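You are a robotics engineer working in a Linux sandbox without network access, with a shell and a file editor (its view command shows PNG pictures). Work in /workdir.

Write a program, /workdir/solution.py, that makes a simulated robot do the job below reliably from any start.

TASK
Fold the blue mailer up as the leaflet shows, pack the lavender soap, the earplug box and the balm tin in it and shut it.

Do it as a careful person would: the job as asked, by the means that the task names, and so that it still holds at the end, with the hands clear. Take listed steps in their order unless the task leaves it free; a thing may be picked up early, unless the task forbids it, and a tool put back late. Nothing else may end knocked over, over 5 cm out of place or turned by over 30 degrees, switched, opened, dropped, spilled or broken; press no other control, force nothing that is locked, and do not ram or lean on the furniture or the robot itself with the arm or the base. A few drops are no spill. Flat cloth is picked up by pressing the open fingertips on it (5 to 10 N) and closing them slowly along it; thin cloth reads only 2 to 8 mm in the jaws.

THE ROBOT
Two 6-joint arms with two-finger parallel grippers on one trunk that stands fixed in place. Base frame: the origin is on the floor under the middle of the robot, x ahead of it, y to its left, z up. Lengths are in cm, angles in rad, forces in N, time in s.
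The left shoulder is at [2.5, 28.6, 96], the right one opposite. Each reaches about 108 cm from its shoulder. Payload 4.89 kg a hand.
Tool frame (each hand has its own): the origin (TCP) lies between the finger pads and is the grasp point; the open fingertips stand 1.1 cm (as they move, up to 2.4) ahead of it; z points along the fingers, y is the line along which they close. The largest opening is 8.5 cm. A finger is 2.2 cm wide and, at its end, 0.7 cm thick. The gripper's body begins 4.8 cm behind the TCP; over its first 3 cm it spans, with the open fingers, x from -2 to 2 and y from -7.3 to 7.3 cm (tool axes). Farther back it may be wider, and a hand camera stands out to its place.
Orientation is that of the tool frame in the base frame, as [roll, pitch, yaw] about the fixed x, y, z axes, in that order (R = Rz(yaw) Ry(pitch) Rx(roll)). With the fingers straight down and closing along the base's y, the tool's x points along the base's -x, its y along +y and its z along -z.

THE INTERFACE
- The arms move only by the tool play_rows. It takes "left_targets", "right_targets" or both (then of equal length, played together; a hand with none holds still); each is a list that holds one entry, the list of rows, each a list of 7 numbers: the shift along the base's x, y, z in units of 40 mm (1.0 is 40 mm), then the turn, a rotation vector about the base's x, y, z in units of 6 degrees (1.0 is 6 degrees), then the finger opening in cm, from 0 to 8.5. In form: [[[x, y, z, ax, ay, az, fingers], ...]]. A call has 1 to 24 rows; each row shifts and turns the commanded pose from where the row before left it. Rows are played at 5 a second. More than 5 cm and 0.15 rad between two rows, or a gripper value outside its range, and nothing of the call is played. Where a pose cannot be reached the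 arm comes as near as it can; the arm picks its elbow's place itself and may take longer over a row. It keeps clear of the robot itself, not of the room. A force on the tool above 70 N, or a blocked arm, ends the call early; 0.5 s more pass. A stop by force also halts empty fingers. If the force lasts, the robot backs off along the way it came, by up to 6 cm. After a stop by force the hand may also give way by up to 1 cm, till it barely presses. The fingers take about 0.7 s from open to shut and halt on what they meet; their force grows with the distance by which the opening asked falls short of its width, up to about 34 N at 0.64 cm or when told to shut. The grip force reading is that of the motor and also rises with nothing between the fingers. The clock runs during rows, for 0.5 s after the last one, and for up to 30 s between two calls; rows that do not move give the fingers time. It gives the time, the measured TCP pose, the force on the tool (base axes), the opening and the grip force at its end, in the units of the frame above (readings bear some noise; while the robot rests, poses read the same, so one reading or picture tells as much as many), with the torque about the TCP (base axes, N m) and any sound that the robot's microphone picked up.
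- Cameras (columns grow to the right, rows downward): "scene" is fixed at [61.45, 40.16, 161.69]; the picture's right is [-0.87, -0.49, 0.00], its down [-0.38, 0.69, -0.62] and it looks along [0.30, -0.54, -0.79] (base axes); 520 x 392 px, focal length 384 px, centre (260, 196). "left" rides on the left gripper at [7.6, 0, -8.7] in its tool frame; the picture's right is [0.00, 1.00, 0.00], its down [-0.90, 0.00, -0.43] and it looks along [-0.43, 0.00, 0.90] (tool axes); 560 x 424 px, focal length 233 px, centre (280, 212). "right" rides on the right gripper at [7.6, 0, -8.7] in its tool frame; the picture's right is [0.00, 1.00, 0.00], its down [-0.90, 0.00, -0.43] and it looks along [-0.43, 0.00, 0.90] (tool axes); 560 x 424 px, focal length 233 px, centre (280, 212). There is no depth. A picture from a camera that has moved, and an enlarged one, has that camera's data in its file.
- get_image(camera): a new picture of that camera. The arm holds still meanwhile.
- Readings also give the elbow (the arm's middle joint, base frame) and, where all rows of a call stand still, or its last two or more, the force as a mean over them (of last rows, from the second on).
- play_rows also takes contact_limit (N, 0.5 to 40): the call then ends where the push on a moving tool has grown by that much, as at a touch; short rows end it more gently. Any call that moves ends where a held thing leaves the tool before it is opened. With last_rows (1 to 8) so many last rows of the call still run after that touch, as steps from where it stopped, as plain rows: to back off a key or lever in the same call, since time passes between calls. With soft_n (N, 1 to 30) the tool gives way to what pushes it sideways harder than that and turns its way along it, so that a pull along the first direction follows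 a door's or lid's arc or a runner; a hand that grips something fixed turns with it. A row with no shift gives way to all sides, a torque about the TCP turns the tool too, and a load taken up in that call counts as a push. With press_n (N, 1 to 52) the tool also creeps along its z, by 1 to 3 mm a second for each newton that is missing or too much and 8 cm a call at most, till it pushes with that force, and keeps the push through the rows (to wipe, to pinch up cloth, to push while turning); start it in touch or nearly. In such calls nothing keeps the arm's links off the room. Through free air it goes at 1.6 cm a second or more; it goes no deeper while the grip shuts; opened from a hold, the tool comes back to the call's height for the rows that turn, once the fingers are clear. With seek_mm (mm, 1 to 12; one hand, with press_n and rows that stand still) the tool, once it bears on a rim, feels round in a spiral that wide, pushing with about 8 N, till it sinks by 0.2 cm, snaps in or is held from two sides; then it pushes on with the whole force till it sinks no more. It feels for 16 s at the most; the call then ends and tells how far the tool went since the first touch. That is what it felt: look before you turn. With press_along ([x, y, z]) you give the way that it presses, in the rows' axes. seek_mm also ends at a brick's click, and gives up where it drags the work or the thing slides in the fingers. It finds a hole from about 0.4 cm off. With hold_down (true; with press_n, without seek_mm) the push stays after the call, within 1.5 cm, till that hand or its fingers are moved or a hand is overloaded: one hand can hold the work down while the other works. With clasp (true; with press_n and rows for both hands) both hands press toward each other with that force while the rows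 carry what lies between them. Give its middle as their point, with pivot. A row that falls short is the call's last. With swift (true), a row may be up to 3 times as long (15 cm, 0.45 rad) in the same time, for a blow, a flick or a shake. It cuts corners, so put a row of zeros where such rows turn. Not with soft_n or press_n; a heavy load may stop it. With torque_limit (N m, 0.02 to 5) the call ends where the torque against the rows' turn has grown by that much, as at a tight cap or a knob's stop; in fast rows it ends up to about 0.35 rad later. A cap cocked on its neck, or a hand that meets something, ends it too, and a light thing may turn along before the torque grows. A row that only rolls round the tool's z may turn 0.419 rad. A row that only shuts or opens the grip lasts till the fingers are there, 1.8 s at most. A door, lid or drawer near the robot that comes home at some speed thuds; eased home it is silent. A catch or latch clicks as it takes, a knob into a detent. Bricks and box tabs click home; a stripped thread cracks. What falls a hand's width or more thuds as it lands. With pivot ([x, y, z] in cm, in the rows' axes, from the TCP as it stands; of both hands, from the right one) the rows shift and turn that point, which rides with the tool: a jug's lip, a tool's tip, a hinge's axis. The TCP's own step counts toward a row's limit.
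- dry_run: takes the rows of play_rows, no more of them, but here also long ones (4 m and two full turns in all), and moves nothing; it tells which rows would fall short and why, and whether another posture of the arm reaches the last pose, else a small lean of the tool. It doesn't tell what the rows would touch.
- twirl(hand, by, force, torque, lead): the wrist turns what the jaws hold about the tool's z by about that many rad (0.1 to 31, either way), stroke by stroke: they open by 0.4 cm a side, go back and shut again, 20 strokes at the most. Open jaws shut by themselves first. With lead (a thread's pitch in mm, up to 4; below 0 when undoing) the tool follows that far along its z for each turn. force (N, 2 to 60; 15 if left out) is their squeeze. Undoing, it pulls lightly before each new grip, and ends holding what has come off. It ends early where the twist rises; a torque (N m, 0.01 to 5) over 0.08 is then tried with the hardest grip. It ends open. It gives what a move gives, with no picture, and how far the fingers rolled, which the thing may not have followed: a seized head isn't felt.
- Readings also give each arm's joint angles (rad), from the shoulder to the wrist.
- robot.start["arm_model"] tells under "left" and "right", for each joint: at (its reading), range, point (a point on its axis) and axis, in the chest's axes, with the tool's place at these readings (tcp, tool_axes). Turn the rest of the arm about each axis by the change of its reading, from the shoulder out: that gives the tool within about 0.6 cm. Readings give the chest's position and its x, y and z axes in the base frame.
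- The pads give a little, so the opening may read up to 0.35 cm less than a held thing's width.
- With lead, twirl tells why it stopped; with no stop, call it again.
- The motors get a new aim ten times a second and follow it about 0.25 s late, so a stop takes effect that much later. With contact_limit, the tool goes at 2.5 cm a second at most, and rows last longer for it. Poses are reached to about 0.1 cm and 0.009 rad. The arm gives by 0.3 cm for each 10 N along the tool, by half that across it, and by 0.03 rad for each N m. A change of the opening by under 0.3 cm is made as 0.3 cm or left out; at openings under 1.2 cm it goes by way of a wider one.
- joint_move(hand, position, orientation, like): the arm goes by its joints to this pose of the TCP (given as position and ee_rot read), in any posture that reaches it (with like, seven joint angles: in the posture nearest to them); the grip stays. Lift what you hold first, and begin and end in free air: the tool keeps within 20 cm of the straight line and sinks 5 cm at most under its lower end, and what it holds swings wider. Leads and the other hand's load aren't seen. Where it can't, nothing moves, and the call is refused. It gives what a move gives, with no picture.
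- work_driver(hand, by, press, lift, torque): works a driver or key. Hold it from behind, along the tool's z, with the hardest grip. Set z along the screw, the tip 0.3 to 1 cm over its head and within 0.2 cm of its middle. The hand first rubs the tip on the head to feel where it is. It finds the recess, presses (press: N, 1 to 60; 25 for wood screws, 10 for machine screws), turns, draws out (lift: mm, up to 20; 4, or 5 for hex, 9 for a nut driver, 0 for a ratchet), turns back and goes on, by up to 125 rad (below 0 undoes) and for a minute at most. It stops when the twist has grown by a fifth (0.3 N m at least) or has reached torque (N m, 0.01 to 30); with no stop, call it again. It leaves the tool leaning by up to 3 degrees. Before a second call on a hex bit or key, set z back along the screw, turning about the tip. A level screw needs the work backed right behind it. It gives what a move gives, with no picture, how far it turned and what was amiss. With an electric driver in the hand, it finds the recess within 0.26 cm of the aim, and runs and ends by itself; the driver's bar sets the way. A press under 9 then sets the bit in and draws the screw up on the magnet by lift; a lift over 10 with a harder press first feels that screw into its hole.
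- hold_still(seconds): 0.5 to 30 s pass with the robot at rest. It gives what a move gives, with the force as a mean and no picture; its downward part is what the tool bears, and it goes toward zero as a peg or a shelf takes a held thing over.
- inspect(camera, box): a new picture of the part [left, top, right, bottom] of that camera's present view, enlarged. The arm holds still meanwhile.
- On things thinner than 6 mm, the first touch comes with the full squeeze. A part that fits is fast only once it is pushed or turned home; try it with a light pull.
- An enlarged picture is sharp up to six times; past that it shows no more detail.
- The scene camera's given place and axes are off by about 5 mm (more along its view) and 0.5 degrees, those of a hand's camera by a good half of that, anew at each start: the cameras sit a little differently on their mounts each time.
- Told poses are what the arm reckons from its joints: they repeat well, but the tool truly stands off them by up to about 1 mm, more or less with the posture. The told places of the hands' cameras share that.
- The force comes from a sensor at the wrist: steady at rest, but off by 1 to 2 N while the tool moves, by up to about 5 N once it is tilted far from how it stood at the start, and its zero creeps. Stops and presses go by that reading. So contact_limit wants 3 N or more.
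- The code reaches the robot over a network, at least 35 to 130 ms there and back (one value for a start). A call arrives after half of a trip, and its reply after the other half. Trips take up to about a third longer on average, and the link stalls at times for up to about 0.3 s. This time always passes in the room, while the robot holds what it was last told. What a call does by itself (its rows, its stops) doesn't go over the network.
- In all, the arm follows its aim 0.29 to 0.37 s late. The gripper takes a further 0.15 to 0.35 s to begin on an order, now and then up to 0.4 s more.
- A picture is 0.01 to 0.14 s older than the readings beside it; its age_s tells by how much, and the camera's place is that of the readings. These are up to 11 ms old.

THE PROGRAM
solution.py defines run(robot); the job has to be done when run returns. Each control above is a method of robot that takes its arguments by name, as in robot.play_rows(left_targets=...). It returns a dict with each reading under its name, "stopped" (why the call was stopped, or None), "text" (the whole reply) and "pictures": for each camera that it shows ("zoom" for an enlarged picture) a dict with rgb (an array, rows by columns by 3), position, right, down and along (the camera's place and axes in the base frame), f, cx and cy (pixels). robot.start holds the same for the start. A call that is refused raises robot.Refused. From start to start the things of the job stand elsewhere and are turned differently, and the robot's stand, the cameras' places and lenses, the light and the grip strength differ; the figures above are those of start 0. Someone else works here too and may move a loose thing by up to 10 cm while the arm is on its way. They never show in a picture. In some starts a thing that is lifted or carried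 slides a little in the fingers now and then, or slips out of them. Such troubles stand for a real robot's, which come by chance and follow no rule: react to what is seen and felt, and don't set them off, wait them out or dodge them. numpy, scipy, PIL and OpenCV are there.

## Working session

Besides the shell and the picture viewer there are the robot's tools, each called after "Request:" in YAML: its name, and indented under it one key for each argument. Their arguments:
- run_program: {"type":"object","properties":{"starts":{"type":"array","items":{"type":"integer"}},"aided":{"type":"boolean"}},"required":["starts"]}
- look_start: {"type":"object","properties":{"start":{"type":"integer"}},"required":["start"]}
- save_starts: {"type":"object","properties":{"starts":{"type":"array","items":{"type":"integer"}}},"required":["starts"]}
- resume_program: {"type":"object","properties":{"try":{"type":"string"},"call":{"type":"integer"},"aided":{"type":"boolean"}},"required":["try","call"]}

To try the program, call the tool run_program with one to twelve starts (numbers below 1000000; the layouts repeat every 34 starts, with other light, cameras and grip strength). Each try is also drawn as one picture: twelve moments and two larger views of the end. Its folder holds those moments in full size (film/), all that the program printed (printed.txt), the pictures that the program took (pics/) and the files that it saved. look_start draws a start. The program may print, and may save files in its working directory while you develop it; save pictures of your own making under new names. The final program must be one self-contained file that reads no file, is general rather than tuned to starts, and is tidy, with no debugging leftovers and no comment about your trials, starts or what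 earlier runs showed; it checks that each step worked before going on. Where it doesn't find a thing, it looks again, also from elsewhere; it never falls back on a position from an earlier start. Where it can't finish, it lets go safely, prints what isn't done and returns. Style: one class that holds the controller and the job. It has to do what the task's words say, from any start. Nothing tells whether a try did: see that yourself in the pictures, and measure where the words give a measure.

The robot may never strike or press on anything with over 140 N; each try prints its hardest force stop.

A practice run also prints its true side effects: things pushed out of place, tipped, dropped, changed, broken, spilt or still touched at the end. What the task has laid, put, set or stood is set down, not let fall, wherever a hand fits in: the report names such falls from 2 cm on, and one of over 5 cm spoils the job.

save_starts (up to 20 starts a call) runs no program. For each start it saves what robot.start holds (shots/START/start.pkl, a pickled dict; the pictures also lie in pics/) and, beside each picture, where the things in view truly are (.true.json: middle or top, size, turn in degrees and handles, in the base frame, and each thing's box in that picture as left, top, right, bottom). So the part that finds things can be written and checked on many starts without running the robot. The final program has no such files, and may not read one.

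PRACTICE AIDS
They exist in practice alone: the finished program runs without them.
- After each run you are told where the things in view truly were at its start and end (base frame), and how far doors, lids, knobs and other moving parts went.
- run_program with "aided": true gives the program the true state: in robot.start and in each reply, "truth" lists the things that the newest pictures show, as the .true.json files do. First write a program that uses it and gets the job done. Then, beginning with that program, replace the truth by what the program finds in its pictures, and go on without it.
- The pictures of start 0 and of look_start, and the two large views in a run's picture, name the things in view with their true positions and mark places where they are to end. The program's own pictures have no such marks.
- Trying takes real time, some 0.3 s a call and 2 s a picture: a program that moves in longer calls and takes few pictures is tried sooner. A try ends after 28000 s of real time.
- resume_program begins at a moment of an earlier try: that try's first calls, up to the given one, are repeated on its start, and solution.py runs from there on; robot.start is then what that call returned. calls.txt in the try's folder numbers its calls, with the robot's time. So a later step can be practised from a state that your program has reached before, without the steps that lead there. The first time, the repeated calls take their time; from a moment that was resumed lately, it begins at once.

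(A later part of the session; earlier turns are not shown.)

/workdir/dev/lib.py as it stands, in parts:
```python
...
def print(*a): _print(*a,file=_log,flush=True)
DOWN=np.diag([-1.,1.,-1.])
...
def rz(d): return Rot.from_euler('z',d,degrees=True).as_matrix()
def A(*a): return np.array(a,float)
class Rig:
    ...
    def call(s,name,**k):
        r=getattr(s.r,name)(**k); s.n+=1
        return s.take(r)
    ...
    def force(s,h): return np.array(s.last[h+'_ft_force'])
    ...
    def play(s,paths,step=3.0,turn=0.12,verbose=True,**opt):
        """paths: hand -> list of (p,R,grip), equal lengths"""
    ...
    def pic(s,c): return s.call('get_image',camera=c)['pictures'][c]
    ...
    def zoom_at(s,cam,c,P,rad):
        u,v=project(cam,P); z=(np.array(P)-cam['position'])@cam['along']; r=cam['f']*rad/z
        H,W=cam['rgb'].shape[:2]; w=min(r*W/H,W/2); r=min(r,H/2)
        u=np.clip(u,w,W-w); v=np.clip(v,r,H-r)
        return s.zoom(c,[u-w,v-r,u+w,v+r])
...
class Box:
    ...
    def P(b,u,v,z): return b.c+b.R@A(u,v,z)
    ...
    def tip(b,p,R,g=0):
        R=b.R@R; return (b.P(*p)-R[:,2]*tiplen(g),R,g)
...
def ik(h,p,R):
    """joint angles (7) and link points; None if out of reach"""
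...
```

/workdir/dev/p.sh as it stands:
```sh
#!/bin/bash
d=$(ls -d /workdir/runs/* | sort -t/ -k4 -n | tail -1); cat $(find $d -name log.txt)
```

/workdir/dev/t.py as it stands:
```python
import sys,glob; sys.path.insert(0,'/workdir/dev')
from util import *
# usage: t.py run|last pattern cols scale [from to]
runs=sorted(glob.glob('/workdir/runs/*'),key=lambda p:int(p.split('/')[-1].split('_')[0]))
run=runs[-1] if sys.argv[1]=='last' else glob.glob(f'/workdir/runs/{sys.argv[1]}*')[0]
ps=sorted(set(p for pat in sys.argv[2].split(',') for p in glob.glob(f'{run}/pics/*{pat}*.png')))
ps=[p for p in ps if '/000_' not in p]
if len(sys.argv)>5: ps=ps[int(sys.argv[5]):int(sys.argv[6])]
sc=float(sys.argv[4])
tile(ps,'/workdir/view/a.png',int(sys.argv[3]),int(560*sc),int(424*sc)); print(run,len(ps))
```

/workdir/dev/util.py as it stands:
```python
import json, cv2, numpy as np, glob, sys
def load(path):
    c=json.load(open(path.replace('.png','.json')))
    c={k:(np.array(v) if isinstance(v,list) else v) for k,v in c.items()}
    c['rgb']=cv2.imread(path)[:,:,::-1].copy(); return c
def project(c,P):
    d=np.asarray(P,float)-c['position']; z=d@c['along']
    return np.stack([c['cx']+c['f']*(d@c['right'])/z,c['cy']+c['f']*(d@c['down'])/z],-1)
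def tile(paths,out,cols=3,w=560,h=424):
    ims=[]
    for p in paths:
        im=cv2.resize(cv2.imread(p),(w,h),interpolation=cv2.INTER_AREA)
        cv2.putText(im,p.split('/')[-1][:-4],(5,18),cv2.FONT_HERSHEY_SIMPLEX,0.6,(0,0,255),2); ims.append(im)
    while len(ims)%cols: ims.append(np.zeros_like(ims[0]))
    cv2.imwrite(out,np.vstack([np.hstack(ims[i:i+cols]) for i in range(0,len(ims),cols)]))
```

View /workdir/view/a.png

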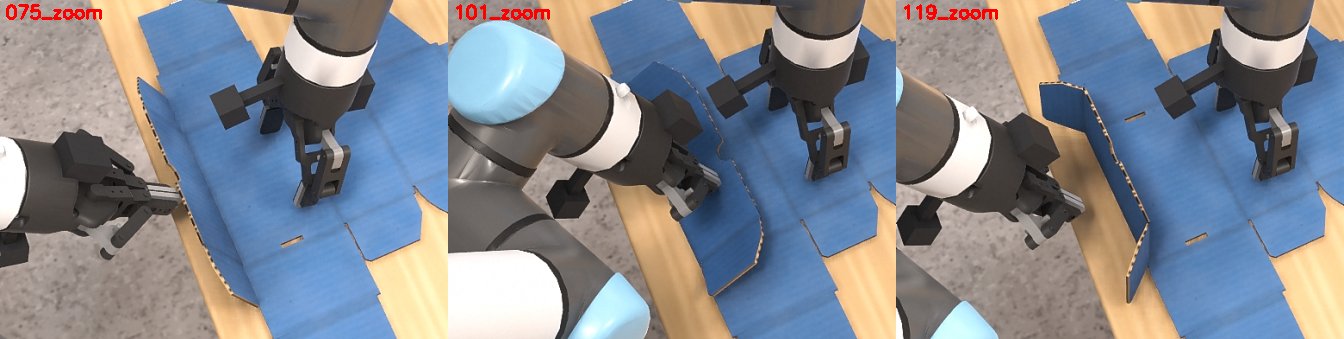

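```bash
cd /workdir
cat > dev/lib2.py <<'EOF'
SG={'left':1,'right':-1}; OTHER={'left':'right','right':'left'}
def orient(lean=(0,0),yaw=0):
    """hand's body leans by lean=(toward +x, toward +y) degrees; yaw 0 = camera toward -x"""
    return Rot.from_rotvec(np.radians([-lean[1],lean[0],0])).as_matrix()@rz(yaw)@DOWN
def split(R):
    up=-R[:,2]; n=np.hypot(up[0],up[1]); a=np.degrees(np.arctan2(n,up[2]))
    lean=up[:2]/max(n,1e-9)*a
    Y=orient(lean).T@R
    return lean,-np.degrees(np.arctan2(Y[1,0],Y[0,0]))
def wrap(a): return (a+180)%360-180
def glide(h,a,b,n):
    """n poses from a to b; the wrist stays inside its range"""
    out=[]; ends=[]
    for p,R in (a,b):
        lean,yaw=split(R); q=ik(h,p,R)['q']
        mid=np.degrees(SG[h]*(q[6]-q[0])); ends.append(np.r_[p,lean,mid+wrap(yaw-mid)])
    for t in np.linspace(0,1,n+1)[1:]:
        e=ends[0]+(ends[1]-ends[0])*t; out.append((e[:3],orient(e[3:5],e[5])))
    return out
class Job(Rig):
    def at(s,p,lean=(0,0),yaw=0,g=0): return s.b.tip(p,orient(lean,yaw),g)
    def move(s,step=4.5,verbose=True,**kw):
        paths={h:kw.pop(h) for h in ('left','right') if h in kw}
        fine={}
        for h,way in paths.items():
            cur=s.cmd[h]; fine[h]=[]
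            for p,R,g in way:
                probe=glide(h,cur,(p,R),8); ang=sum(Rot.from_matrix(a[1]@b[1].T).magnitude() for a,b in zip([cur]+probe,probe))
                n=max(1,int(np.ceil(max(np.linalg.norm(p-cur[0])/step,ang/0.135))))
                for q in glide(h,cur,(p,R),n):
                    k=ik(h,*q)
                    if k['slack']<0.3 or abs(k['q'][6])>3.0 or not 0.2<k['q'][5]<2.9: print('REACH',h,q[0],'slack %.1f'%k['slack'],k['q'])
                    fine[h].append((*q,g))
                cur=(p,R)
        n=max(map(len,fine.values()))
        for h in fine: fine[h]+=[fine[h][-1]]*(n-len(fine[h]))
        return s.play(fine,step=5,turn=0.149,verbose=verbose,**kw)
    def wait(s,t): return s.call('hold_still',seconds=t)
    def see(s,P=(0,0,4),rad=18):
        if not hasattr(s,'scene'): s.scene=s.r.start['pictures'].get('scene') if 'scene' in (s.r.start.get('pictures') or {}) else s.pic('scene')
        s.zoom_at(s.scene,'scene',s.b.P(*P),rad)
    def note(s,tag=''):
        T=[t for t in s.last.get('truth') or [] if 'now' in t and abs(t['now'])>0.7]
        short=lambda n:''.join(w[0] for w in n.split()[2:]).upper()
        m=s.truth['blue mailer']
        print('  ',tag,'|',' '.join(f"{short(t['name'])}={t['now']:.0f}" for t in sorted(T,key=lambda t:t['name'])),'|',m['centre'],m['yaw'],m['tilt'],'| L',s.b.R.T@s.force('left'),'R',s.b.R.T@s.force('right'))
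    def locate(s):
        m=s.truth['blue mailer']; yaw=m['yaw']
        pv=[s.truth[n]['axis'] for n in ('front wall',) if n in s.truth]
        s.b=Box(m['centre'],yaw)
def arc(hinge,r,th): return hinge+r*np.cos(np.radians(th)),0.15+r*np.sin(np.radians(th))
EOF
cat > dev/mk.sh <<'EOF'
#!/bin/bash
cd /workdir; touch dev/steps.py; cat dev/lib.py dev/lib2.py dev/steps.py - > solution.py
EOF
cat > dev/steps.py <<'EOF'
class Steps(Job):
    def slide(s,goal,yaw,h='left'):
        for i in range(2):
            s.locate(); b=s.b; g=Box(goal,yaw)
            if np.linalg.norm(b.c-g.c)<1 and abs(s.truth['blue mailer']['yaw']-yaw)<3: break
            s.move(**{h:[s.at((3,0,6),g=8.5),s.at((3,0,1),g=8.5)]},verbose=False)
            s.move(**{h:[s.at((3,0,-0.3),g=8.5)]},step=0.5,verbose=False)
            s.b=g
            s.move(**{h:[s.at((3,0,-0.3),g=8.5)]},step=1.5)
            s.move(**{h:[s.at((3,0,3),g=8.5)]},verbose=False); s.note('slid')
        s.locate()
    def back_wall(s,H='left',W='right',dl=0.6):
        L=24.8; hold=lambda z:s.at((-2.5,0,z),(-50,0),0,8.5)
        fin=lambda u,z,lean=(0,0):s.at((u+1.1,0,z),lean,0,0)
        s.move(**{H:[hold(5),hold(2)],W:[fin(30.7,12),fin(30.7,1.2)]})
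        s.move(**{H:[hold(0.3)],W:[fin(30.7,-0.05)]},step=0.5); s.see((8,0,4),24); s.note('held')
        s.move(**{W:[fin(29.95-dl,-0.05)]},step=0.4); s.note('pushed')
        for a,b in [(0,4),(4,10),(10,25),(25,45)]:
            way=[]
            for th in np.linspace(a,b,5)[1:]:
                u,z=arc(5.15,L-dl,th); way.append(fin(u,z-0.2))
            s.move(**{W:way},step=1.5,verbose=False); s.note(b)
        for a,b in [(45,70),(70,90)]:
            way=[]
            for th in np.linspace(a,b,5)[1:]:
                u,z=arc(5.15,L-dl,th); way.append(fin(u,z-np.interp(th,[45,90],[0.2,2.8])))
            s.move(**{W:way},step=2.5,verbose=False); s.note(b)
        for a,b in [(90,120),(120,135),(135,142),(142,148)]:
            way=[]
            for th in np.linspace(a,b,4)[1:]:
                u,z=arc(5.15,np.interp(th,[90,140],[21.4,19]),th); way.append(fin(u,z+0.15))
            s.move(**{W:way},step=2.5,verbose=False); s.note(b)
        s.see((0,0,8),22)
        s.wait(4); s.note('waited')
        way=[]
        for th in np.linspace(148,70,9)[1:]:
            u,z=arc(5.15,np.interp(th,[70,90,140],[23,22,19]),th); way.append(fin(u,z+0.15))
        s.move(**{W:way},step=4); s.note('released')
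EOF
dev/mk.sh <<'EOF'
def run(robot):
    s=Steps(robot); s.locate()
    s.move(right=[(A(60,-40,100),DOWN,0)],verbose=False); s.see((0,0,0),24)
    s.slide((65,-5),-115)
    s.back_wall(); s.see((0,0,8),22)
EOF
```

```text
(no output)
```

Request:
run_program:
  starts: [20]
  aided: true

```text
start 20: the program ran to its end; ended at 45 s after 28 calls; force stops 0; side effects: post is still touched; picture: runs/016_start20/film.png
truly, at the start (base frame, cm): blue mailer middle [73.8, -1.8, 74.1], turned -88.0 degrees; lavender soap middle [71.4, 28.8, 75.8], turned -73.0 degrees; blue mailer inside top [74.2, -1.8, 74.3], turned -88.0 degrees; earplug box middle [79.9, 31.3, 75.7], turned -73.0 degrees; balm tin middle [69.3, -37.4, 75.7], turned -158.0 degrees; blue mailer right front ear middle [65.3, -12.3, 74.1], turned to -0.0 degrees (shut 90.0, open 0.0); blue mailer left inner wall middle [73.3, 18.6, 74.2], turned to -0.0 degrees (shut 90.0, open 0.0); blue mailer front wall middle [64.9, -2.1, 74.1], turned to 0.0 degrees (shut 90.0, open 0.0); long cork mat middle [75.5, 29.9, 74.4], turned 17.0 degrees; blue mailer right wall top middle [74.3, -18.2, 74.1], turned to 0.0 degrees (shut 90.0, open 0.0); blue mailer left front ear middle [64.7, 8.2, 74.1], turned to -0.0 degrees (shut 90.0, open 0.0); blue mailer right inner wall middle [74.4, -22.3, 74.1], turned to 0.0 degrees (shut 90.0, open 0.0); blue mailer left wall top middle [73.4, 14.5, 74.2], turned to 0.0 degrees (shut 90.0, open 0.0); blue mailer right outer wall middle [74.2, -14.0, 74.1], turned to -0.0 degrees (shut 90.0, open 0.0); small cork mat middle [69.3, -37.4, 74.4], turned -68.0 degrees; blue mailer left outer wall middle [73.5, 10.4, 74.2], turned to 0.0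 degrees (shut 90.0, open 0.0)
truly, at the end (base frame, cm): blue mailer middle [66.0, -5.4, 74.1], turned -102.0 degrees; lavender soap middle [71.4, 28.8, 75.8], turned -73.0 degrees; blue mailer inside top [66.4, -5.5, 74.3], turned -102.0 degrees; earplug box middle [79.9, 31.3, 75.7], turned -73.0 degrees; balm tin middle [69.3, -37.4, 75.7], turned -158.0 degrees; blue mailer front wall middle [57.2, -3.6, 74.2], turned to 0.0 degrees (shut 90.0, open 0.0); blue mailer left front ear middle [59.4, 6.4, 74.2], turned to 0.1 degrees (shut 90.0, open 0.0); blue mailer right front ear middle [55.2, -13.7, 74.2], turned to 0.0 degrees (shut 90.0, open 0.0); blue mailer back wall middle [74.8, -7.3, 74.2], turned to 0.0 degrees (shut 90.0, open 0.0); blue mailer left outer wall middle [68.5, 6.5, 74.2], turned to 0.0 degrees (shut 90.0, open 0.0); blue mailer right outer wall middle [63.5, -17.4, 74.2], turned to 0.0 degrees (shut 90.0, open 0.0); blue mailer left back ear middle [76.8, 2.8, 74.2], turned to 0.1 degrees (shut 90.0, open 0.0); blue mailer right back ear middle [72.5, -17.3, 74.2], turned to 0.0 degrees (shut 90.0, open 0.0); blue mailer left wall top middle [69.4, 10.6, 74.2], turned to -0.0 degrees (shut 90.0, open 0.0); blue mailer right wall top middle [62.6, -21.5, 74.2], turned to -0.0 degrees (shut 90.0, open 0.0); blue mailer left inner wall middle [70.2, 14.6, 74.2], turned to 0.0 degrees (shut 90.0, open 0.0)
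truly, parts that move: blue mailer right front ear turns from 90 (shut) to 0 (open) degrees: -0 at the start, -0 to -0 on the way, 0 at the end; blue mailer left inner wall turns from 90 (shut) to 0 (open) degrees: -0 at the start, -0 to -0 on the way, 0 at the end; blue mailer front wall turns from 90 (shut) to 0 (open) degrees: 0 at the start, 0 to 0 on the way, 0 at the end; blue mailer right wall top turns from 90 (shut) to 0 (open) degrees: 0 at the start, 0 to 0 on the way, -0 at the end; blue mailer left front ear turns from 90 (shut) to 0 (open) degrees: -0 at the start, -0 to 0.1 on the way, 0.1 at the end; blue mailer right inner wall turns from 90 (shut) to 0 (open) degrees: 0 at the start, 0 to 0 on the way, 0 at the end; blue mailer left wall top turns from 90 (shut) to 0 (open) degrees: 0 at the start, 0 to 0 on the way, -0 at the end; blue mailer right outer wall turns from 90 (shut) to 0 (open) degrees: -0 at the start, -0 to -0 on the way, 0 at the end
```

```bash
cd /workdir && dev/p.sh; python3 dev/t.py last zoom 4 0.8
```

```text
#5 t=8.4 left p [67.9  -6.09 75.32] err [0.18 0.18 0.52] rot 0.7 F [ 4.   1.5 10. ] w 8.64 1.9  
   slid |  | [67.0, -5.0, 74.2] -99.0 0 | L [-0.89  0.02  0.  ] R [ 0.04 -0.09  0.3 ]
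#9 t=14.0 left p [67.93 -6.12 75.34] err [0.21 0.15 0.54] rot 0.6 F [ 1.8  2.9 12.4] w 8.59 1.7  
   slid |  | [66.0, -5.4, 74.2] -102.0 0 | L [-0.45 -0.21 -0.5 ] R [-0.08  0.18 -0.1 ]
REACH right [ 93.73 -14.56  89.46] slack -1.1 [0.16 1.36 0.   0.   1.36 1.57 0.35]
REACH right [ 97.11 -12.01  88.4 ] slack -4.9 [0.18 1.38 0.   0.   1.38 1.57 0.39]
REACH right [ 97.11 -12.01  84.8 ] slack -4.3 [0.18 1.42 0.   0.   1.42 1.57 0.39]
REACH right [ 97.11 -12.01  81.2 ] slack -3.8 [0.18 1.46 0.   0.   1.46 1.57 0.39]
REACH right [ 97.11 -12.01  77.6 ] slack -3.5 [0.18 1.5  0.   0.   1.5  1.57 0.39]
SHORT right hand out of reach, approached as far as the arm can: row 10 (row 10: joint 3 at its end (1 is at the shoulder); short by 1.2 cm and 0.0 rad)
#11 t=18.1 left p [62.71 -4.67 76.68] err [0. 0. 0.] rot 0.0 F [-1.2  0.4  0.8] w 8.52 0.0  right hand out of reach, approached as far as the arm can: row 10 (row 10: joint 3 at its end (1 is at the shoulder); short by 1.2 cm and 0.0 rad)
#11 t=18.1 right p [ 92.71 -15.24  89.71] err [0. 0. 0.] rot 0.0 F [0.  0.2 0.2] w 0.0 26.0  right hand out of reach, approached as far as the arm can: row 10 (row 10: joint 3 at its end (1 is at the shoulder); short by 1.2 cm and 0.0 rad)
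REACH right [ 92.86 -15.13  89.25] slack -0.0 [0.15 1.36 0.   0.   1.36 1.57 0.34]
REACH right [ 93.01 -15.02  88.79] slack -0.1 [0.15 1.36 0.   0.   1.36 1.57 0.34]
REACH right [ 93.16 -14.91  88.33] slack -0.2 [0.15 1.37 0.   0.   1.37 1.57 0.34]
REACH right [ 93.32 -14.79  87.87] slack -0.3 [0.15 1.37 0.   0.   1.38 1.57 0.34]
REACH right [ 93.47 -14.68  87.41] slack -0.4 [0.16 1.38 0.   0.   1.38 1.57 0.35]
REACH right [ 93.62 -14.57  86.95] slack -0.5 [0.16 1.39 0.   0.   1.39 1.57 0.35]
REACH right [ 93.77 -14.46  86.49] slack -0.6 [0.16 1.39 0.   0.   1.39 1.57 0.35]
REACH right [ 93.92 -14.35  86.02] slack -0.7 [0.16 1.4  0.   0.   1.4  1.57 0.35]
REACH right [ 94.07 -14.24  85.56] slack -0.8 [0.16 1.4  0.   0.   1.41 1.57 0.35]
REACH right [ 94.23 -14.13  85.1 ] slack -0.9 [0.16 1.41 0.   0.   1.41 1.57 0.35]
REACH right [ 94.38 -14.02  84.64] slack -1.0 [0.16 1.42 0.   0.   1.42 1.57 0.36]
REACH right [ 94.53 -13.9   84.18] slack -1.1 [0.16 1.42 0.   0.   1.42 1.57 0.36]
REACH right [ 94.68 -13.79  83.72] slack -1.2 [0.16 1.43 0.   0.   1.43 1.57 0.36]
REACH right [ 94.83 -13.68  83.26] slack -1.3 [0.16 1.43 0.   0.   1.43 1.57 0.36]
REACH right [ 94.98 -13.57  82.8 ] slack -1.4 [0.16 1.44 0.   0.   1.44 1.57 0.36]
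REACH right [ 95.13 -13.46  82.34] slack -1.6 [0.17 1.44 0.   0.   1.45 1.57 0.37]
REACH right [ 95.29 -13.35  81.88] slack -1.7 [0.17 1.45 0.   0.   1.45 1.57 0.37]
REACH right [ 95.44 -13.24  81.42] slack -1.8 [0.17 1.46 0.   0.   1.46 1.57 0.37]
REACH right [ 95.59 -13.12  80.96] slack -1.9 [0.17 1.46 0.   0.   1.46 1.57 0.37]
REACH right [ 95.74 -13.01  80.5 ] slack -2.1 [0.17 1.47 0.   0.   1.47 1.57 0.37]
REACH right [ 95.89 -12.9   80.04] slack -2.2 [0.17 1.47 0.   0.   1.47 1.57 0.37]
REACH right [ 96.04 -12.79  79.58] slack -2.3 [0.17 1.48 0.   0.   1.48 1.57 0.38]
REACH right [ 96.2  -12.68  79.12] slack -2.5 [0.17 1.48 0.   0.   1.48 1.57 0.38]
REACH right [ 96.35 -12.57  78.65] slack -2.6 [0.17 1.49 0.   0.   1.49 1.57 0.38]
REACH right [ 96.5  -12.46  78.19] slack -2.8 [0.17 1.5  0.   0.   1.5  1.57 0.38]
REACH right [ 96.65 -12.35  77.73] slack -2.9 [0.18 1.5  0.   0.   1.5  1.57 0.38]
REACH right [ 96.8  -12.23  77.27] slack -3.1 [0.18 1.51 0.   0.   1.51 1.57 0.38]
REACH right [ 96.95 -12.12  76.81] slack -3.2 [0.18 1.51 0.   0.   1.51 1.57 0.39]
REACH right [ 97.11 -12.01  76.35] slack -3.4 [0.18 1.52 0.   0.   1.52 1.57 0.39]
SHORT right hand out of reach, approached as far as the arm can: row 6 (row 6: joint 3 at its end (1 is at the shoulder); short by 0.6 cm and 0.0 rad)
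#12 t=20.1 left p [62.69 -4.69 75.78] err [0. 0. 0.] rot 0.0 F [-3.5  2.9 16.6] w 8.57 0.1  right hand out of reach, approached as far as the arm can: row 6 (row 6: joint 3 at its end (1 is at the shoulder); short by 0.6 cm and 0.0 rad)
#12 t=20.1 right p [ 93.21 -14.82  87.43] err [0. 0. 0.] rot 0.0 F [-0.3  0.1  0.3] w 0.0 26.4  right hand out of reach, approached as far as the arm can: row 6 (row 6: joint 3 at its end (1 is at the shoulder); short by 0.6 cm and 0.0 rad)
   held |  | [66.0, -5.4, 74.1] -102.0 0 | L [-4.03  2.11 16.6 ] R [-0.31  0.04  0.3 ]
REACH right [ 93.3  -14.72  87.06] slack -0.0 [0.15 1.38 0.   0.   1.39 1.57 0.34]
REACH right [ 93.38 -14.61  86.69] slack -0.1 [0.16 1.39 0.   0.   1.39 1.57 0.35]
REACH right [ 93.47 -14.51  86.32] slack -0.1 [0.16 1.39 0.   0.   1.4  1.57 0.35]
REACH right [ 93.55 -14.41  85.95] slack -0.2 [0.16 1.4  0.   0.   1.4  1.57 0.35]
REACH right [ 93.64 -14.31  85.58] slack -0.2 [0.16 1.4  0.   0.   1.41 1.57 0.35]
REACH right [ 93.72 -14.2   85.21] slack -0.3 [0.16 1.41 0.   0.   1.41 1.57 0.35]
REACH right [ 93.81 -14.1   84.85] slack -0.4 [0.16 1.41 0.   0.   1.42 1.57 0.35]
REACH right [ 93.9  -14.    84.48] slack -0.4 [0.16 1.42 0.   0.   1.42 1.57 0.36]
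REACH right [ 93.98 -13.89  84.11] slack -0.5 [0.16 1.42 0.   0.   1.43 1.57 0.36]
REACH right [ 94.07 -13.79  83.74] slack -0.5 [0.16 1.43 0.   0.   1.43 1.57 0.36]
REACH right [ 94.15 -13.69  83.37] slack -0.6 [0.16 1.43 0.   0.   1.43 1.57 0.36]
REACH right [ 94.24 -13.58  83.  ] slack -0.7 [0.17 1.43 0.   0.   1.44 1.57 0.36]
REACH right [ 94.33 -13.48  82.63] slack -0.8 [0.17 1.44 0.   0.   1.44 1.57 0.36]
REACH right [ 94.41 -13.38  82.26] slack -0.8 [0.17 1.44 0.   0.   1.45 1.57 0.37]
REACH right [ 94.5  -13.28  81.89] slack -0.9 [0.17 1.45 0.   0.   1.45 1.57 0.37]
REACH right [ 94.58 -13.17  81.52] slack -1.0 [0.17 1.45 0.   0.   1.46 1.57 0.37]
REACH right [ 94.67 -13.07  81.15] slack -1.1 [0.17 1.46 0.   0.   1.46 1.57 0.37]
REACH right [ 94.75 -12.97  80.78] slack -1.1 [0.17 1.46 0.   0.   1.47 1.57 0.37]
REACH right [ 94.84 -12.86  80.41] slack -1.2 [0.17 1.47 0.   0.   1.47 1.57 0.37]
REACH right [ 94.93 -12.76  80.04] slack -1.3 [0.17 1.47 0.   0.   1.47 1.57 0.38]
REACH right [ 95.01 -12.66  79.68] slack -1.4 [0.17 1.48 0.   0.   1.48 1.57 0.38]
REACH right [ 95.1  -12.55  79.31] slack -1.5 [0.18 1.48 0.   0.   1.48 1.57 0.38]
REACH right [ 95.18 -12.45  78.94] slack -1.6 [0.18 1.49 0.   0.   1.49 1.57 0.38]
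REACH right [ 95.27 -12.35  78.57] slack -1.6 [0.18 1.49 0.   0.   1.49 1.57 0.38]
REACH right [ 95.36 -12.25  78.2 ] slack -1.7 [0.18 1.49 0.   0.   1.5  1.57 0.38]
REACH right [ 95.44 -12.14  77.83] slack -1.8 [0.18 1.5  0.   0.   1.5  1.57 0.39]
REACH right [ 95.53 -12.04  77.46] slack -1.9 [0.18 1.5  0.   0.   1.5  1.57 0.39]
REACH right [ 95.61 -11.94  77.09] slack -2.0 [0.18 1.51 0.   0.   1.51 1.57 0.39]
REACH right [ 95.7  -11.83  76.72] slack -2.1 [0.18 1.51 0.   0.   1.51 1.57 0.39]
REACH right [ 95.78 -11.73  76.35] slack -2.2 [0.18 1.52 0.   0.   1.52 1.57 0.39]
SHORT right hand out of reach, approached as far as the arm can: row 8 (row 8: joint 3 at its end (1 is at the shoulder); short by 0.5 cm and 0.0 rad)
#14 t=22.6 right p [ 93.69 -14.17  84.81] err [0. 0. 0.] rot 0.0 F [0.  0.1 0.1] w 0.0 26.7  right hand out of reach, approached as far as the arm can: row 8 (row 8: joint 3 at its end (1 is at the shoulder); short by 0.5 cm and 0.0 rad)
   pushed |  | [66.0, -5.4, 74.1] -102.0 0 | L [-3.4   2.04 16.3 ] R [-0.02  0.1   0.1 ]
REACH right [ 94.04 -13.76  83.47] slack -0.3 [0.16 1.43 0.   0.   1.44 1.57 0.36]
REACH right [ 94.39 -13.36  82.13] slack -0.6 [0.17 1.45 0.   0.   1.46 1.57 0.37]
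REACH right [ 94.74 -12.95  80.79] slack -1.0 [0.17 1.46 0.   0.   1.47 1.57 0.38]
REACH right [ 95.08 -12.54  79.45] slack -1.4 [0.18 1.48 0.   0.   1.48 1.57 0.38]
REACH right [ 95.43 -12.14  78.11] slack -1.8 [0.18 1.5  0.   0.   1.5  1.57 0.39]
REACH right [ 95.78 -11.73  76.77] slack -2.2 [0.18 1.51 0.   0.   1.51 1.57 0.39]
REACH right [ 95.77 -11.73  77.2 ] slack -2.3 [0.18 1.51 0.   0.   1.51 1.57 0.39]
REACH right [ 95.75 -11.72  77.62] slack -2.3 [0.18 1.5  0.   0.   1.5  1.57 0.39]
REACH right [ 95.73 -11.72  78.04] slack -2.3 [0.18 1.5  0.   0.   1.5  1.57 0.39]
SHORT right hand out of reach, approached as far as the arm can: row 2 (row 2: joint 3 at its end (1 is at the shoulder); short by 1.5 cm and 0.0 rad)
   4 |  | [66.0, -5.5, 74.1] -102.0 0 | L [-4.01  2.01 16.9 ] R [-0.08 -0.12  0.  ]
REACH right [ 94.29 -13.27  82.23] slack -0.5 [0.17 1.45 0.   0.   1.46 1.57 0.37]
REACH right [ 94.75 -12.75  81.05] slack -1.1 [0.17 1.46 0.   0.   1.47 1.57 0.38]
REACH right [ 95.21 -12.23  79.86] slack -1.7 [0.18 1.47 0.   0.   1.48 1.57 0.39]
REACH right [ 95.68 -11.71  78.67] slack -2.3 [0.18 1.49 0.   0.   1.49 1.57 0.39]
REACH right [ 95.61 -11.69  79.3 ] slack -2.3 [0.18 1.48 0.   0.   1.48 1.57 0.39]
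REACH right [ 95.52 -11.68  79.93] slack -2.3 [0.18 1.47 0.   0.   1.47 1.57 0.39]
REACH right [ 95.42 -11.65  80.55] slack -2.2 [0.18 1.47 0.   0.   1.47 1.57 0.39]
SHORT right hand out of reach, approached as far as the arm can: row 1 (row 1: joint 3 at its end (1 is at the shoulder); short by 0.8 cm and 0.0 rad)
   10 |  | [66.0, -5.5, 74.1] -102.0 0 | L [-3.3   2.06 16.1 ] R [ 0.41 -0.01 -0.2 ]
REACH right [ 94.5  -12.58  82.48] slack -1.1 [0.18 1.44 0.   0.   1.45 1.57 0.38]
REACH right [ 95.11 -11.59  82.1 ] slack -2.1 [0.19 1.45 0.   0.   1.45 1.57 0.4 ]
REACH right [ 94.9  -11.54  82.87] slack -2.0 [0.19 1.44 0.   0.   1.44 1.57 0.4 ]
REACH right [ 94.69 -11.5   83.63] slack -2.0 [0.19 1.43 0.   0.   1.43 1.57 0.4 ]
REACH right [ 94.43 -11.44  84.38] slack -1.8 [0.19 1.42 0.   0.   1.42 1.57 0.4 ]
REACH right [ 94.18 -11.39  85.12] slack -1.7 [0.19 1.41 0.   0.   1.41 1.57 0.4 ]
REACH right [ 93.87 -11.32  85.85] slack -1.6 [0.19 1.4  0.   0.   1.4  1.57 0.4 ]
REACH right [ 93.57 -11.26  86.58] slack -1.5 [0.19 1.39 0.   0.   1.39 1.57 0.4 ]
SHORT right hand out of reach, approached as far as the arm can: row 1 (row 1: joint 3 at its end (1 is at the shoulder); short by 1.1 cm and 0.017 rad)
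   25 |  | [66.0, -5.5, 74.1] -102.0 0 | L [-3.38  1.94 16.2 ] R [ 0.42 -0.52  0.1 ]
REACH right [ 93.63 -13.02  83.91] slack -0.1 [0.17 1.42 0.   0.   1.44 1.57 0.37]
REACH right [ 93.37 -12.53  85.05] slack -0.3 [0.18 1.41 0.   0.   1.42 1.57 0.38]
REACH right [ 93.12 -12.04  86.18] slack -0.5 [0.19 1.4  0.   0.   1.4  1.57 0.39]
REACH right [ 92.87 -11.55  87.32] slack -0.7 [0.19 1.38 0.   0.   1.39 1.57 0.4 ]
REACH right [ 92.61 -11.06  88.45] slack -1.0 [0.2  1.37 0.   0.   1.37 1.57 0.41]
REACH right [ 92.06 -10.94  89.34] slack -0.7 [0.2  1.36 0.   0.   1.36 1.57 0.41]
REACH right [ 91.5  -10.82  90.23] slack -0.4 [0.2  1.34 0.   0.   1.34 1.57 0.41]
REACH right [ 90.88 -10.69  91.07] slack -0.1 [0.2  1.33 0.   0.   1.33 1.57 0.41]
REACH right [ 90.25 -10.55  91.91] slack 0.3 [0.21 1.24 0.   0.16 1.4  1.57 0.42]
SHORT right hand out of reach, approached as far as the arm can: row 3 (row 3: joint 3 at its end (1 is at the shoulder); short by 1.3 cm and 0.017 rad)
   45 |  | [66.0, -5.5, 74.1] -102.0 0 | L [-3.28  1.96 16.3 ] R [ 0.2   0.04 -0.2 ]
   70 |  | [66.0, -5.5, 74.1] -102.0 0 | L [-3.04  1.81 16.3 ] R [ 0.12 -0.08 -0.4 ]
   90 |  | [66.0, -5.5, 74.1] -102.0 0 | L [-3.3   2.06 15.8 ] R [0.47 0.2  0.4 ]
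   120 |  | [66.0, -5.5, 74.1] -102.0 0 | L [-3.14  1.79 15.7 ] R [-0.02  0.1   0.3 ]
   135 |  | [66.0, -5.5, 74.1] -102.0 0 | L [-3.28  1.96 16.2 ] R [0.45 0.3  0.  ]
   142 |  | [66.0, -5.5, 74.1] -102.0 0 | L [-5.22  1.96 11.9 ] R [ 3.7  -2.49 18.5 ]
   148 |  | [66.0, -5.5, 74.1] -102.0 0 | L [ 2.1 -1.7 19.7] R [ 9.68 -6.12 43.3 ]
   waited |  | [66.0, -5.4, 74.1] -102.0 0 | L [ 3.1 -2.1 24.5] R [10.35 -4.45 42.8 ]
#27 t=44.7 right p [79.81 -8.31 98.34] err [0.   0.02 0.03] rot 0.3 F [ 0.5 -0.2 -0.3] w 0.0 26.1  
   released |  | [66.0, -5.4, 74.1] -102.0 0 | L [-3.98  1.4  15.8 ] R [ 0.53 -0.09 -0.3 ]
/workdir/runs/016_start20 4
```

```bash
cd /workdir; ls; ls dev runs; cat dev/mk.sh; cat dev/lib.py
```

```text
dev
pics
runs
shots
solution.py
start0
view
dev:
lib.py
lib2.py
mk.sh
mosaic.py
p.sh
sheet.py
steps.py
t.py
util.py

runs:
003_start20
004_start20
005_start20
006_start20
007_start20
008_start20
009_start20
010_start20
011_start20
012_start20
013_start20
014_start20
015_start20
016_start20
#!/bin/bash
cd /workdir; touch dev/steps.py; cat dev/lib.py dev/lib2.py dev/steps.py - > solution.py
import numpy as np, json, cv2
from scipy.spatial.transform import Rotation as Rot
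np.set_printoptions(precision=2, suppress=True, linewidth=160)
_log=open('log.txt','w')
_print=print
def print(*a): _print(*a,file=_log,flush=True)
DOWN=np.diag([-1.,1.,-1.])
def rx(d): return Rot.from_euler('x',d,degrees=True).as_matrix()
def ry(d): return Rot.from_euler('y',d,degrees=True).as_matrix()
def rz(d): return Rot.from_euler('z',d,degrees=True).as_matrix()
def A(*a): return np.array(a,float)
class Rig:
    def __init__(s,robot):
        s.r=robot; s.last=robot.start; s.n=0
        s.cmd={h:s.pose(h) for h in('left','right')}
        s.grip={h:min(8.5,max(0,s.last[h+'_gripper_width'])) for h in('left','right')}
        s.truth={}; s.take(robot.start)
    def take(s,r):
        if 'left_position' in r: s.last=r
        for t in r.get('truth') or []: s.truth[t['name'].replace('blue mailer ','')]=t
        return r
    def call(s,name,**k):
        r=getattr(s.r,name)(**k); s.n+=1
        return s.take(r)
    def pose(s,h):
        return np.array(s.last[h+'_position'],float),Rot.from_euler('xyz',s.last[h+'_ee_rot']).as_matrix()
    def force(s,h): return np.array(s.last[h+'_ft_force'])
    def sync(s,h): s.cmd[h]=s.pose(h)
    def play(s,paths,step=3.0,turn=0.12,verbose=True,**opt):
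        """paths: hand -> list of (p,R,grip), equal lengths"""
        hs=list(paths); rows={h:[] for h in hs}; ends={h:[] for h in hs}
        cur={h:s.cmd[h] for h in hs}
        for i in range(len(paths[hs[0]])):
            d={}
            for h in hs:
                p,R,g=paths[h][i]
                p=cur[h][0] if p is None else np.array(p,float); R=cur[h][1] if R is None else R
                if g is not None: s.grip[h]=g
                d[h]=(p-cur[h][0],Rot.from_matrix(R@cur[h][1].T).as_rotvec(),p,R)
            n=max(1,*[int(np.ceil(max(np.linalg.norm(d[h][0])/step,np.linalg.norm(d[h][1])/turn)-1e-6)) for h in hs])
            for h in hs:
                for k in range(n):
                    rows[h].append([*map(float,d[h][0]/n/4),*map(float,np.degrees(d[h][1])/n/6),float(s.grip[h])])
                    ends[h].append((cur[h][0]+d[h][0]*(k+1)/n,Rot.from_rotvec(d[h][1]*(k+1)/n).as_matrix()@cur[h][1]))
                cur[h]=d[h][2:]
        N=len(rows[hs[0]])
        for a in range(0,N,24):
            r=s.call('play_rows',**{h+'_targets':[rows[h][a:a+24]] for h in hs},**opt)
            for h in hs: s.cmd[h]=ends[h][min(a+24,N)-1]
            if r['stopped'] or 'out of reach' in r['text']:
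                if not r['stopped']: print('SHORT',extra(r))
                for h in hs: s.sync(h)
                break
        if verbose:
            for h in hs:
                p,R=s.pose(h)
                print(f'#{s.n} t={r["t"]} {h} p',p,'err',p-s.cmd[h][0],'rot %.1f'%np.degrees(Rot.from_matrix(R@s.cmd[h][1].T).magnitude()),'F',s.force(h),'w',r[h+'_gripper_width'],r[h+'_grip_force'],(r['stopped'] or '')[:70],extra(r))
        return r
    def go(s,h,p=None,R=None,g=None,**k): return s.play({h:[(p,R,g)]},**k)
    def jm(s,h,p,R,**k):
        r=s.call('joint_move',hand=h,position=list(map(float,p)),orientation=list(map(float,Rot.from_matrix(R).as_euler('xyz'))),**k)
        s.sync(h); print(f'#{s.n} jm',h,s.pose(h)[0],r[h+'_joint angles'],r['stopped'] or ''); return r
    def pic(s,c): return s.call('get_image',camera=c)['pictures'][c]
    def zoom(s,c,box): return s.call('inspect',camera=c,box=[int(b) for b in box])['pictures']['zoom']
    def zoom_at(s,cam,c,P,rad):
        u,v=project(cam,P); z=(np.array(P)-cam['position'])@cam['along']; r=cam['f']*rad/z
        H,W=cam['rgb'].shape[:2]; w=min(r*W/H,W/2); r=min(r,H/2)
        u=np.clip(u,w,W-w); v=np.clip(v,r,H-r)
        return s.zoom(c,[u-w,v-r,u+w,v+r])
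    def angles(s,r=None):
        T=(r or {}).get('truth') or s.truth.values()
        return ', '.join(f"{t['name'].replace('blue mailer ','')} {t['now']:.0f}" for t in sorted(T,key=lambda t:t['name']) if 'now' in t)
def extra(r):
    keys=('t:','left_','right_','chest','left joints','right joints','stopped in')
    return ' | '.join(l for l in r['text'].split('\n') if not l.startswith(keys))
def project(c,P):
    d=np.asarray(P,float)-c['position']; z=d@np.array(c['along'])
    return np.stack([c['cx']+c['f']*(d@np.array(c['right']))/z,c['cy']+c['f']*(d@np.array(c['down']))/z],-1)
def unit(v):
    v=np.array(v,float); return v/np.linalg.norm(v)
def frame(z,x):
    z=unit(z); x=unit(np.array(x,float)-z*(z@np.array(x,float))); return np.column_stack([x,np.cross(z,x),z])
def tiplen(g): return np.sqrt(5.75**2-(g/2-0.57)**2)-3.32
class Box:
    def __init__(b,c,yaw): b.c=A(c[0],c[1],74.0); b.R=rz(yaw+90)
    def P(b,u,v,z): return b.c+b.R@A(u,v,z)
    def loc(b,p): return b.R.T@(np.array(p)-b.c)
    def tip(b,p,R,g=0):
        R=b.R@R; return (b.P(*p)-R[:,2]*tiplen(g),R,g)
    def pad(b,p,R,g,out):
        # the lower edge of the inner face of the finger that lies toward `out` is put at p
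        y=R[:,1]*np.sign(R[:,1]@np.array(out)); return b.tip(np.array(p)-y*g/2,R,g)
def tbox(s):
    t=s.truth['blue mailer']; return Box(t['centre'],t['yaw'])
def ik(h,p,R):
    """joint angles (7) and link points; None if out of reach"""
    sg=1 if h=='left' else -1
    S=A(6,42*sg,96); z=R[:,2]; W=p-24.2*z; d=W-S; off=-13.4*sg
    psi=np.arctan2(d[1],d[0])-np.arcsin(off/np.hypot(d[0],d[1]))
    e=A(np.cos(psi),np.sin(psi),0); n=A(-np.sin(psi),np.cos(psi),0)
    a5=unit(np.cross(z,n)); P4=W-10*a5
    r,hh=(P4-S)@e,(P4-S)[2]; L=np.hypot(r,hh)
    c=(L*L-42.5**2-39.2**2)/(2*42.5*39.2)
    q3=np.arccos(np.clip(c,-1,1))
    q1=np.arctan2(r,hh)-np.arctan2(39.2*np.sin(q3),42.5+39.2*np.cos(q3))
    q4=q1+q3-np.arctan2(-a5[2],a5@e)
    q5=np.arccos(np.clip(-sg*(z@n),-1,1))
    q6=np.arctan2(R[:,0]@np.cross(z,-a5),R[:,0]@-a5)
    E=S+42.5*(np.sin(q1)*e+np.cos(q1)*A(0,0,1))
    return dict(q=A(-sg*psi,q1,0,q3,q4,q5,-sg*q6),slack=81.7-L,W=W,P4=P4,n=n*sg,E=E,S=S,a5=a5)
```

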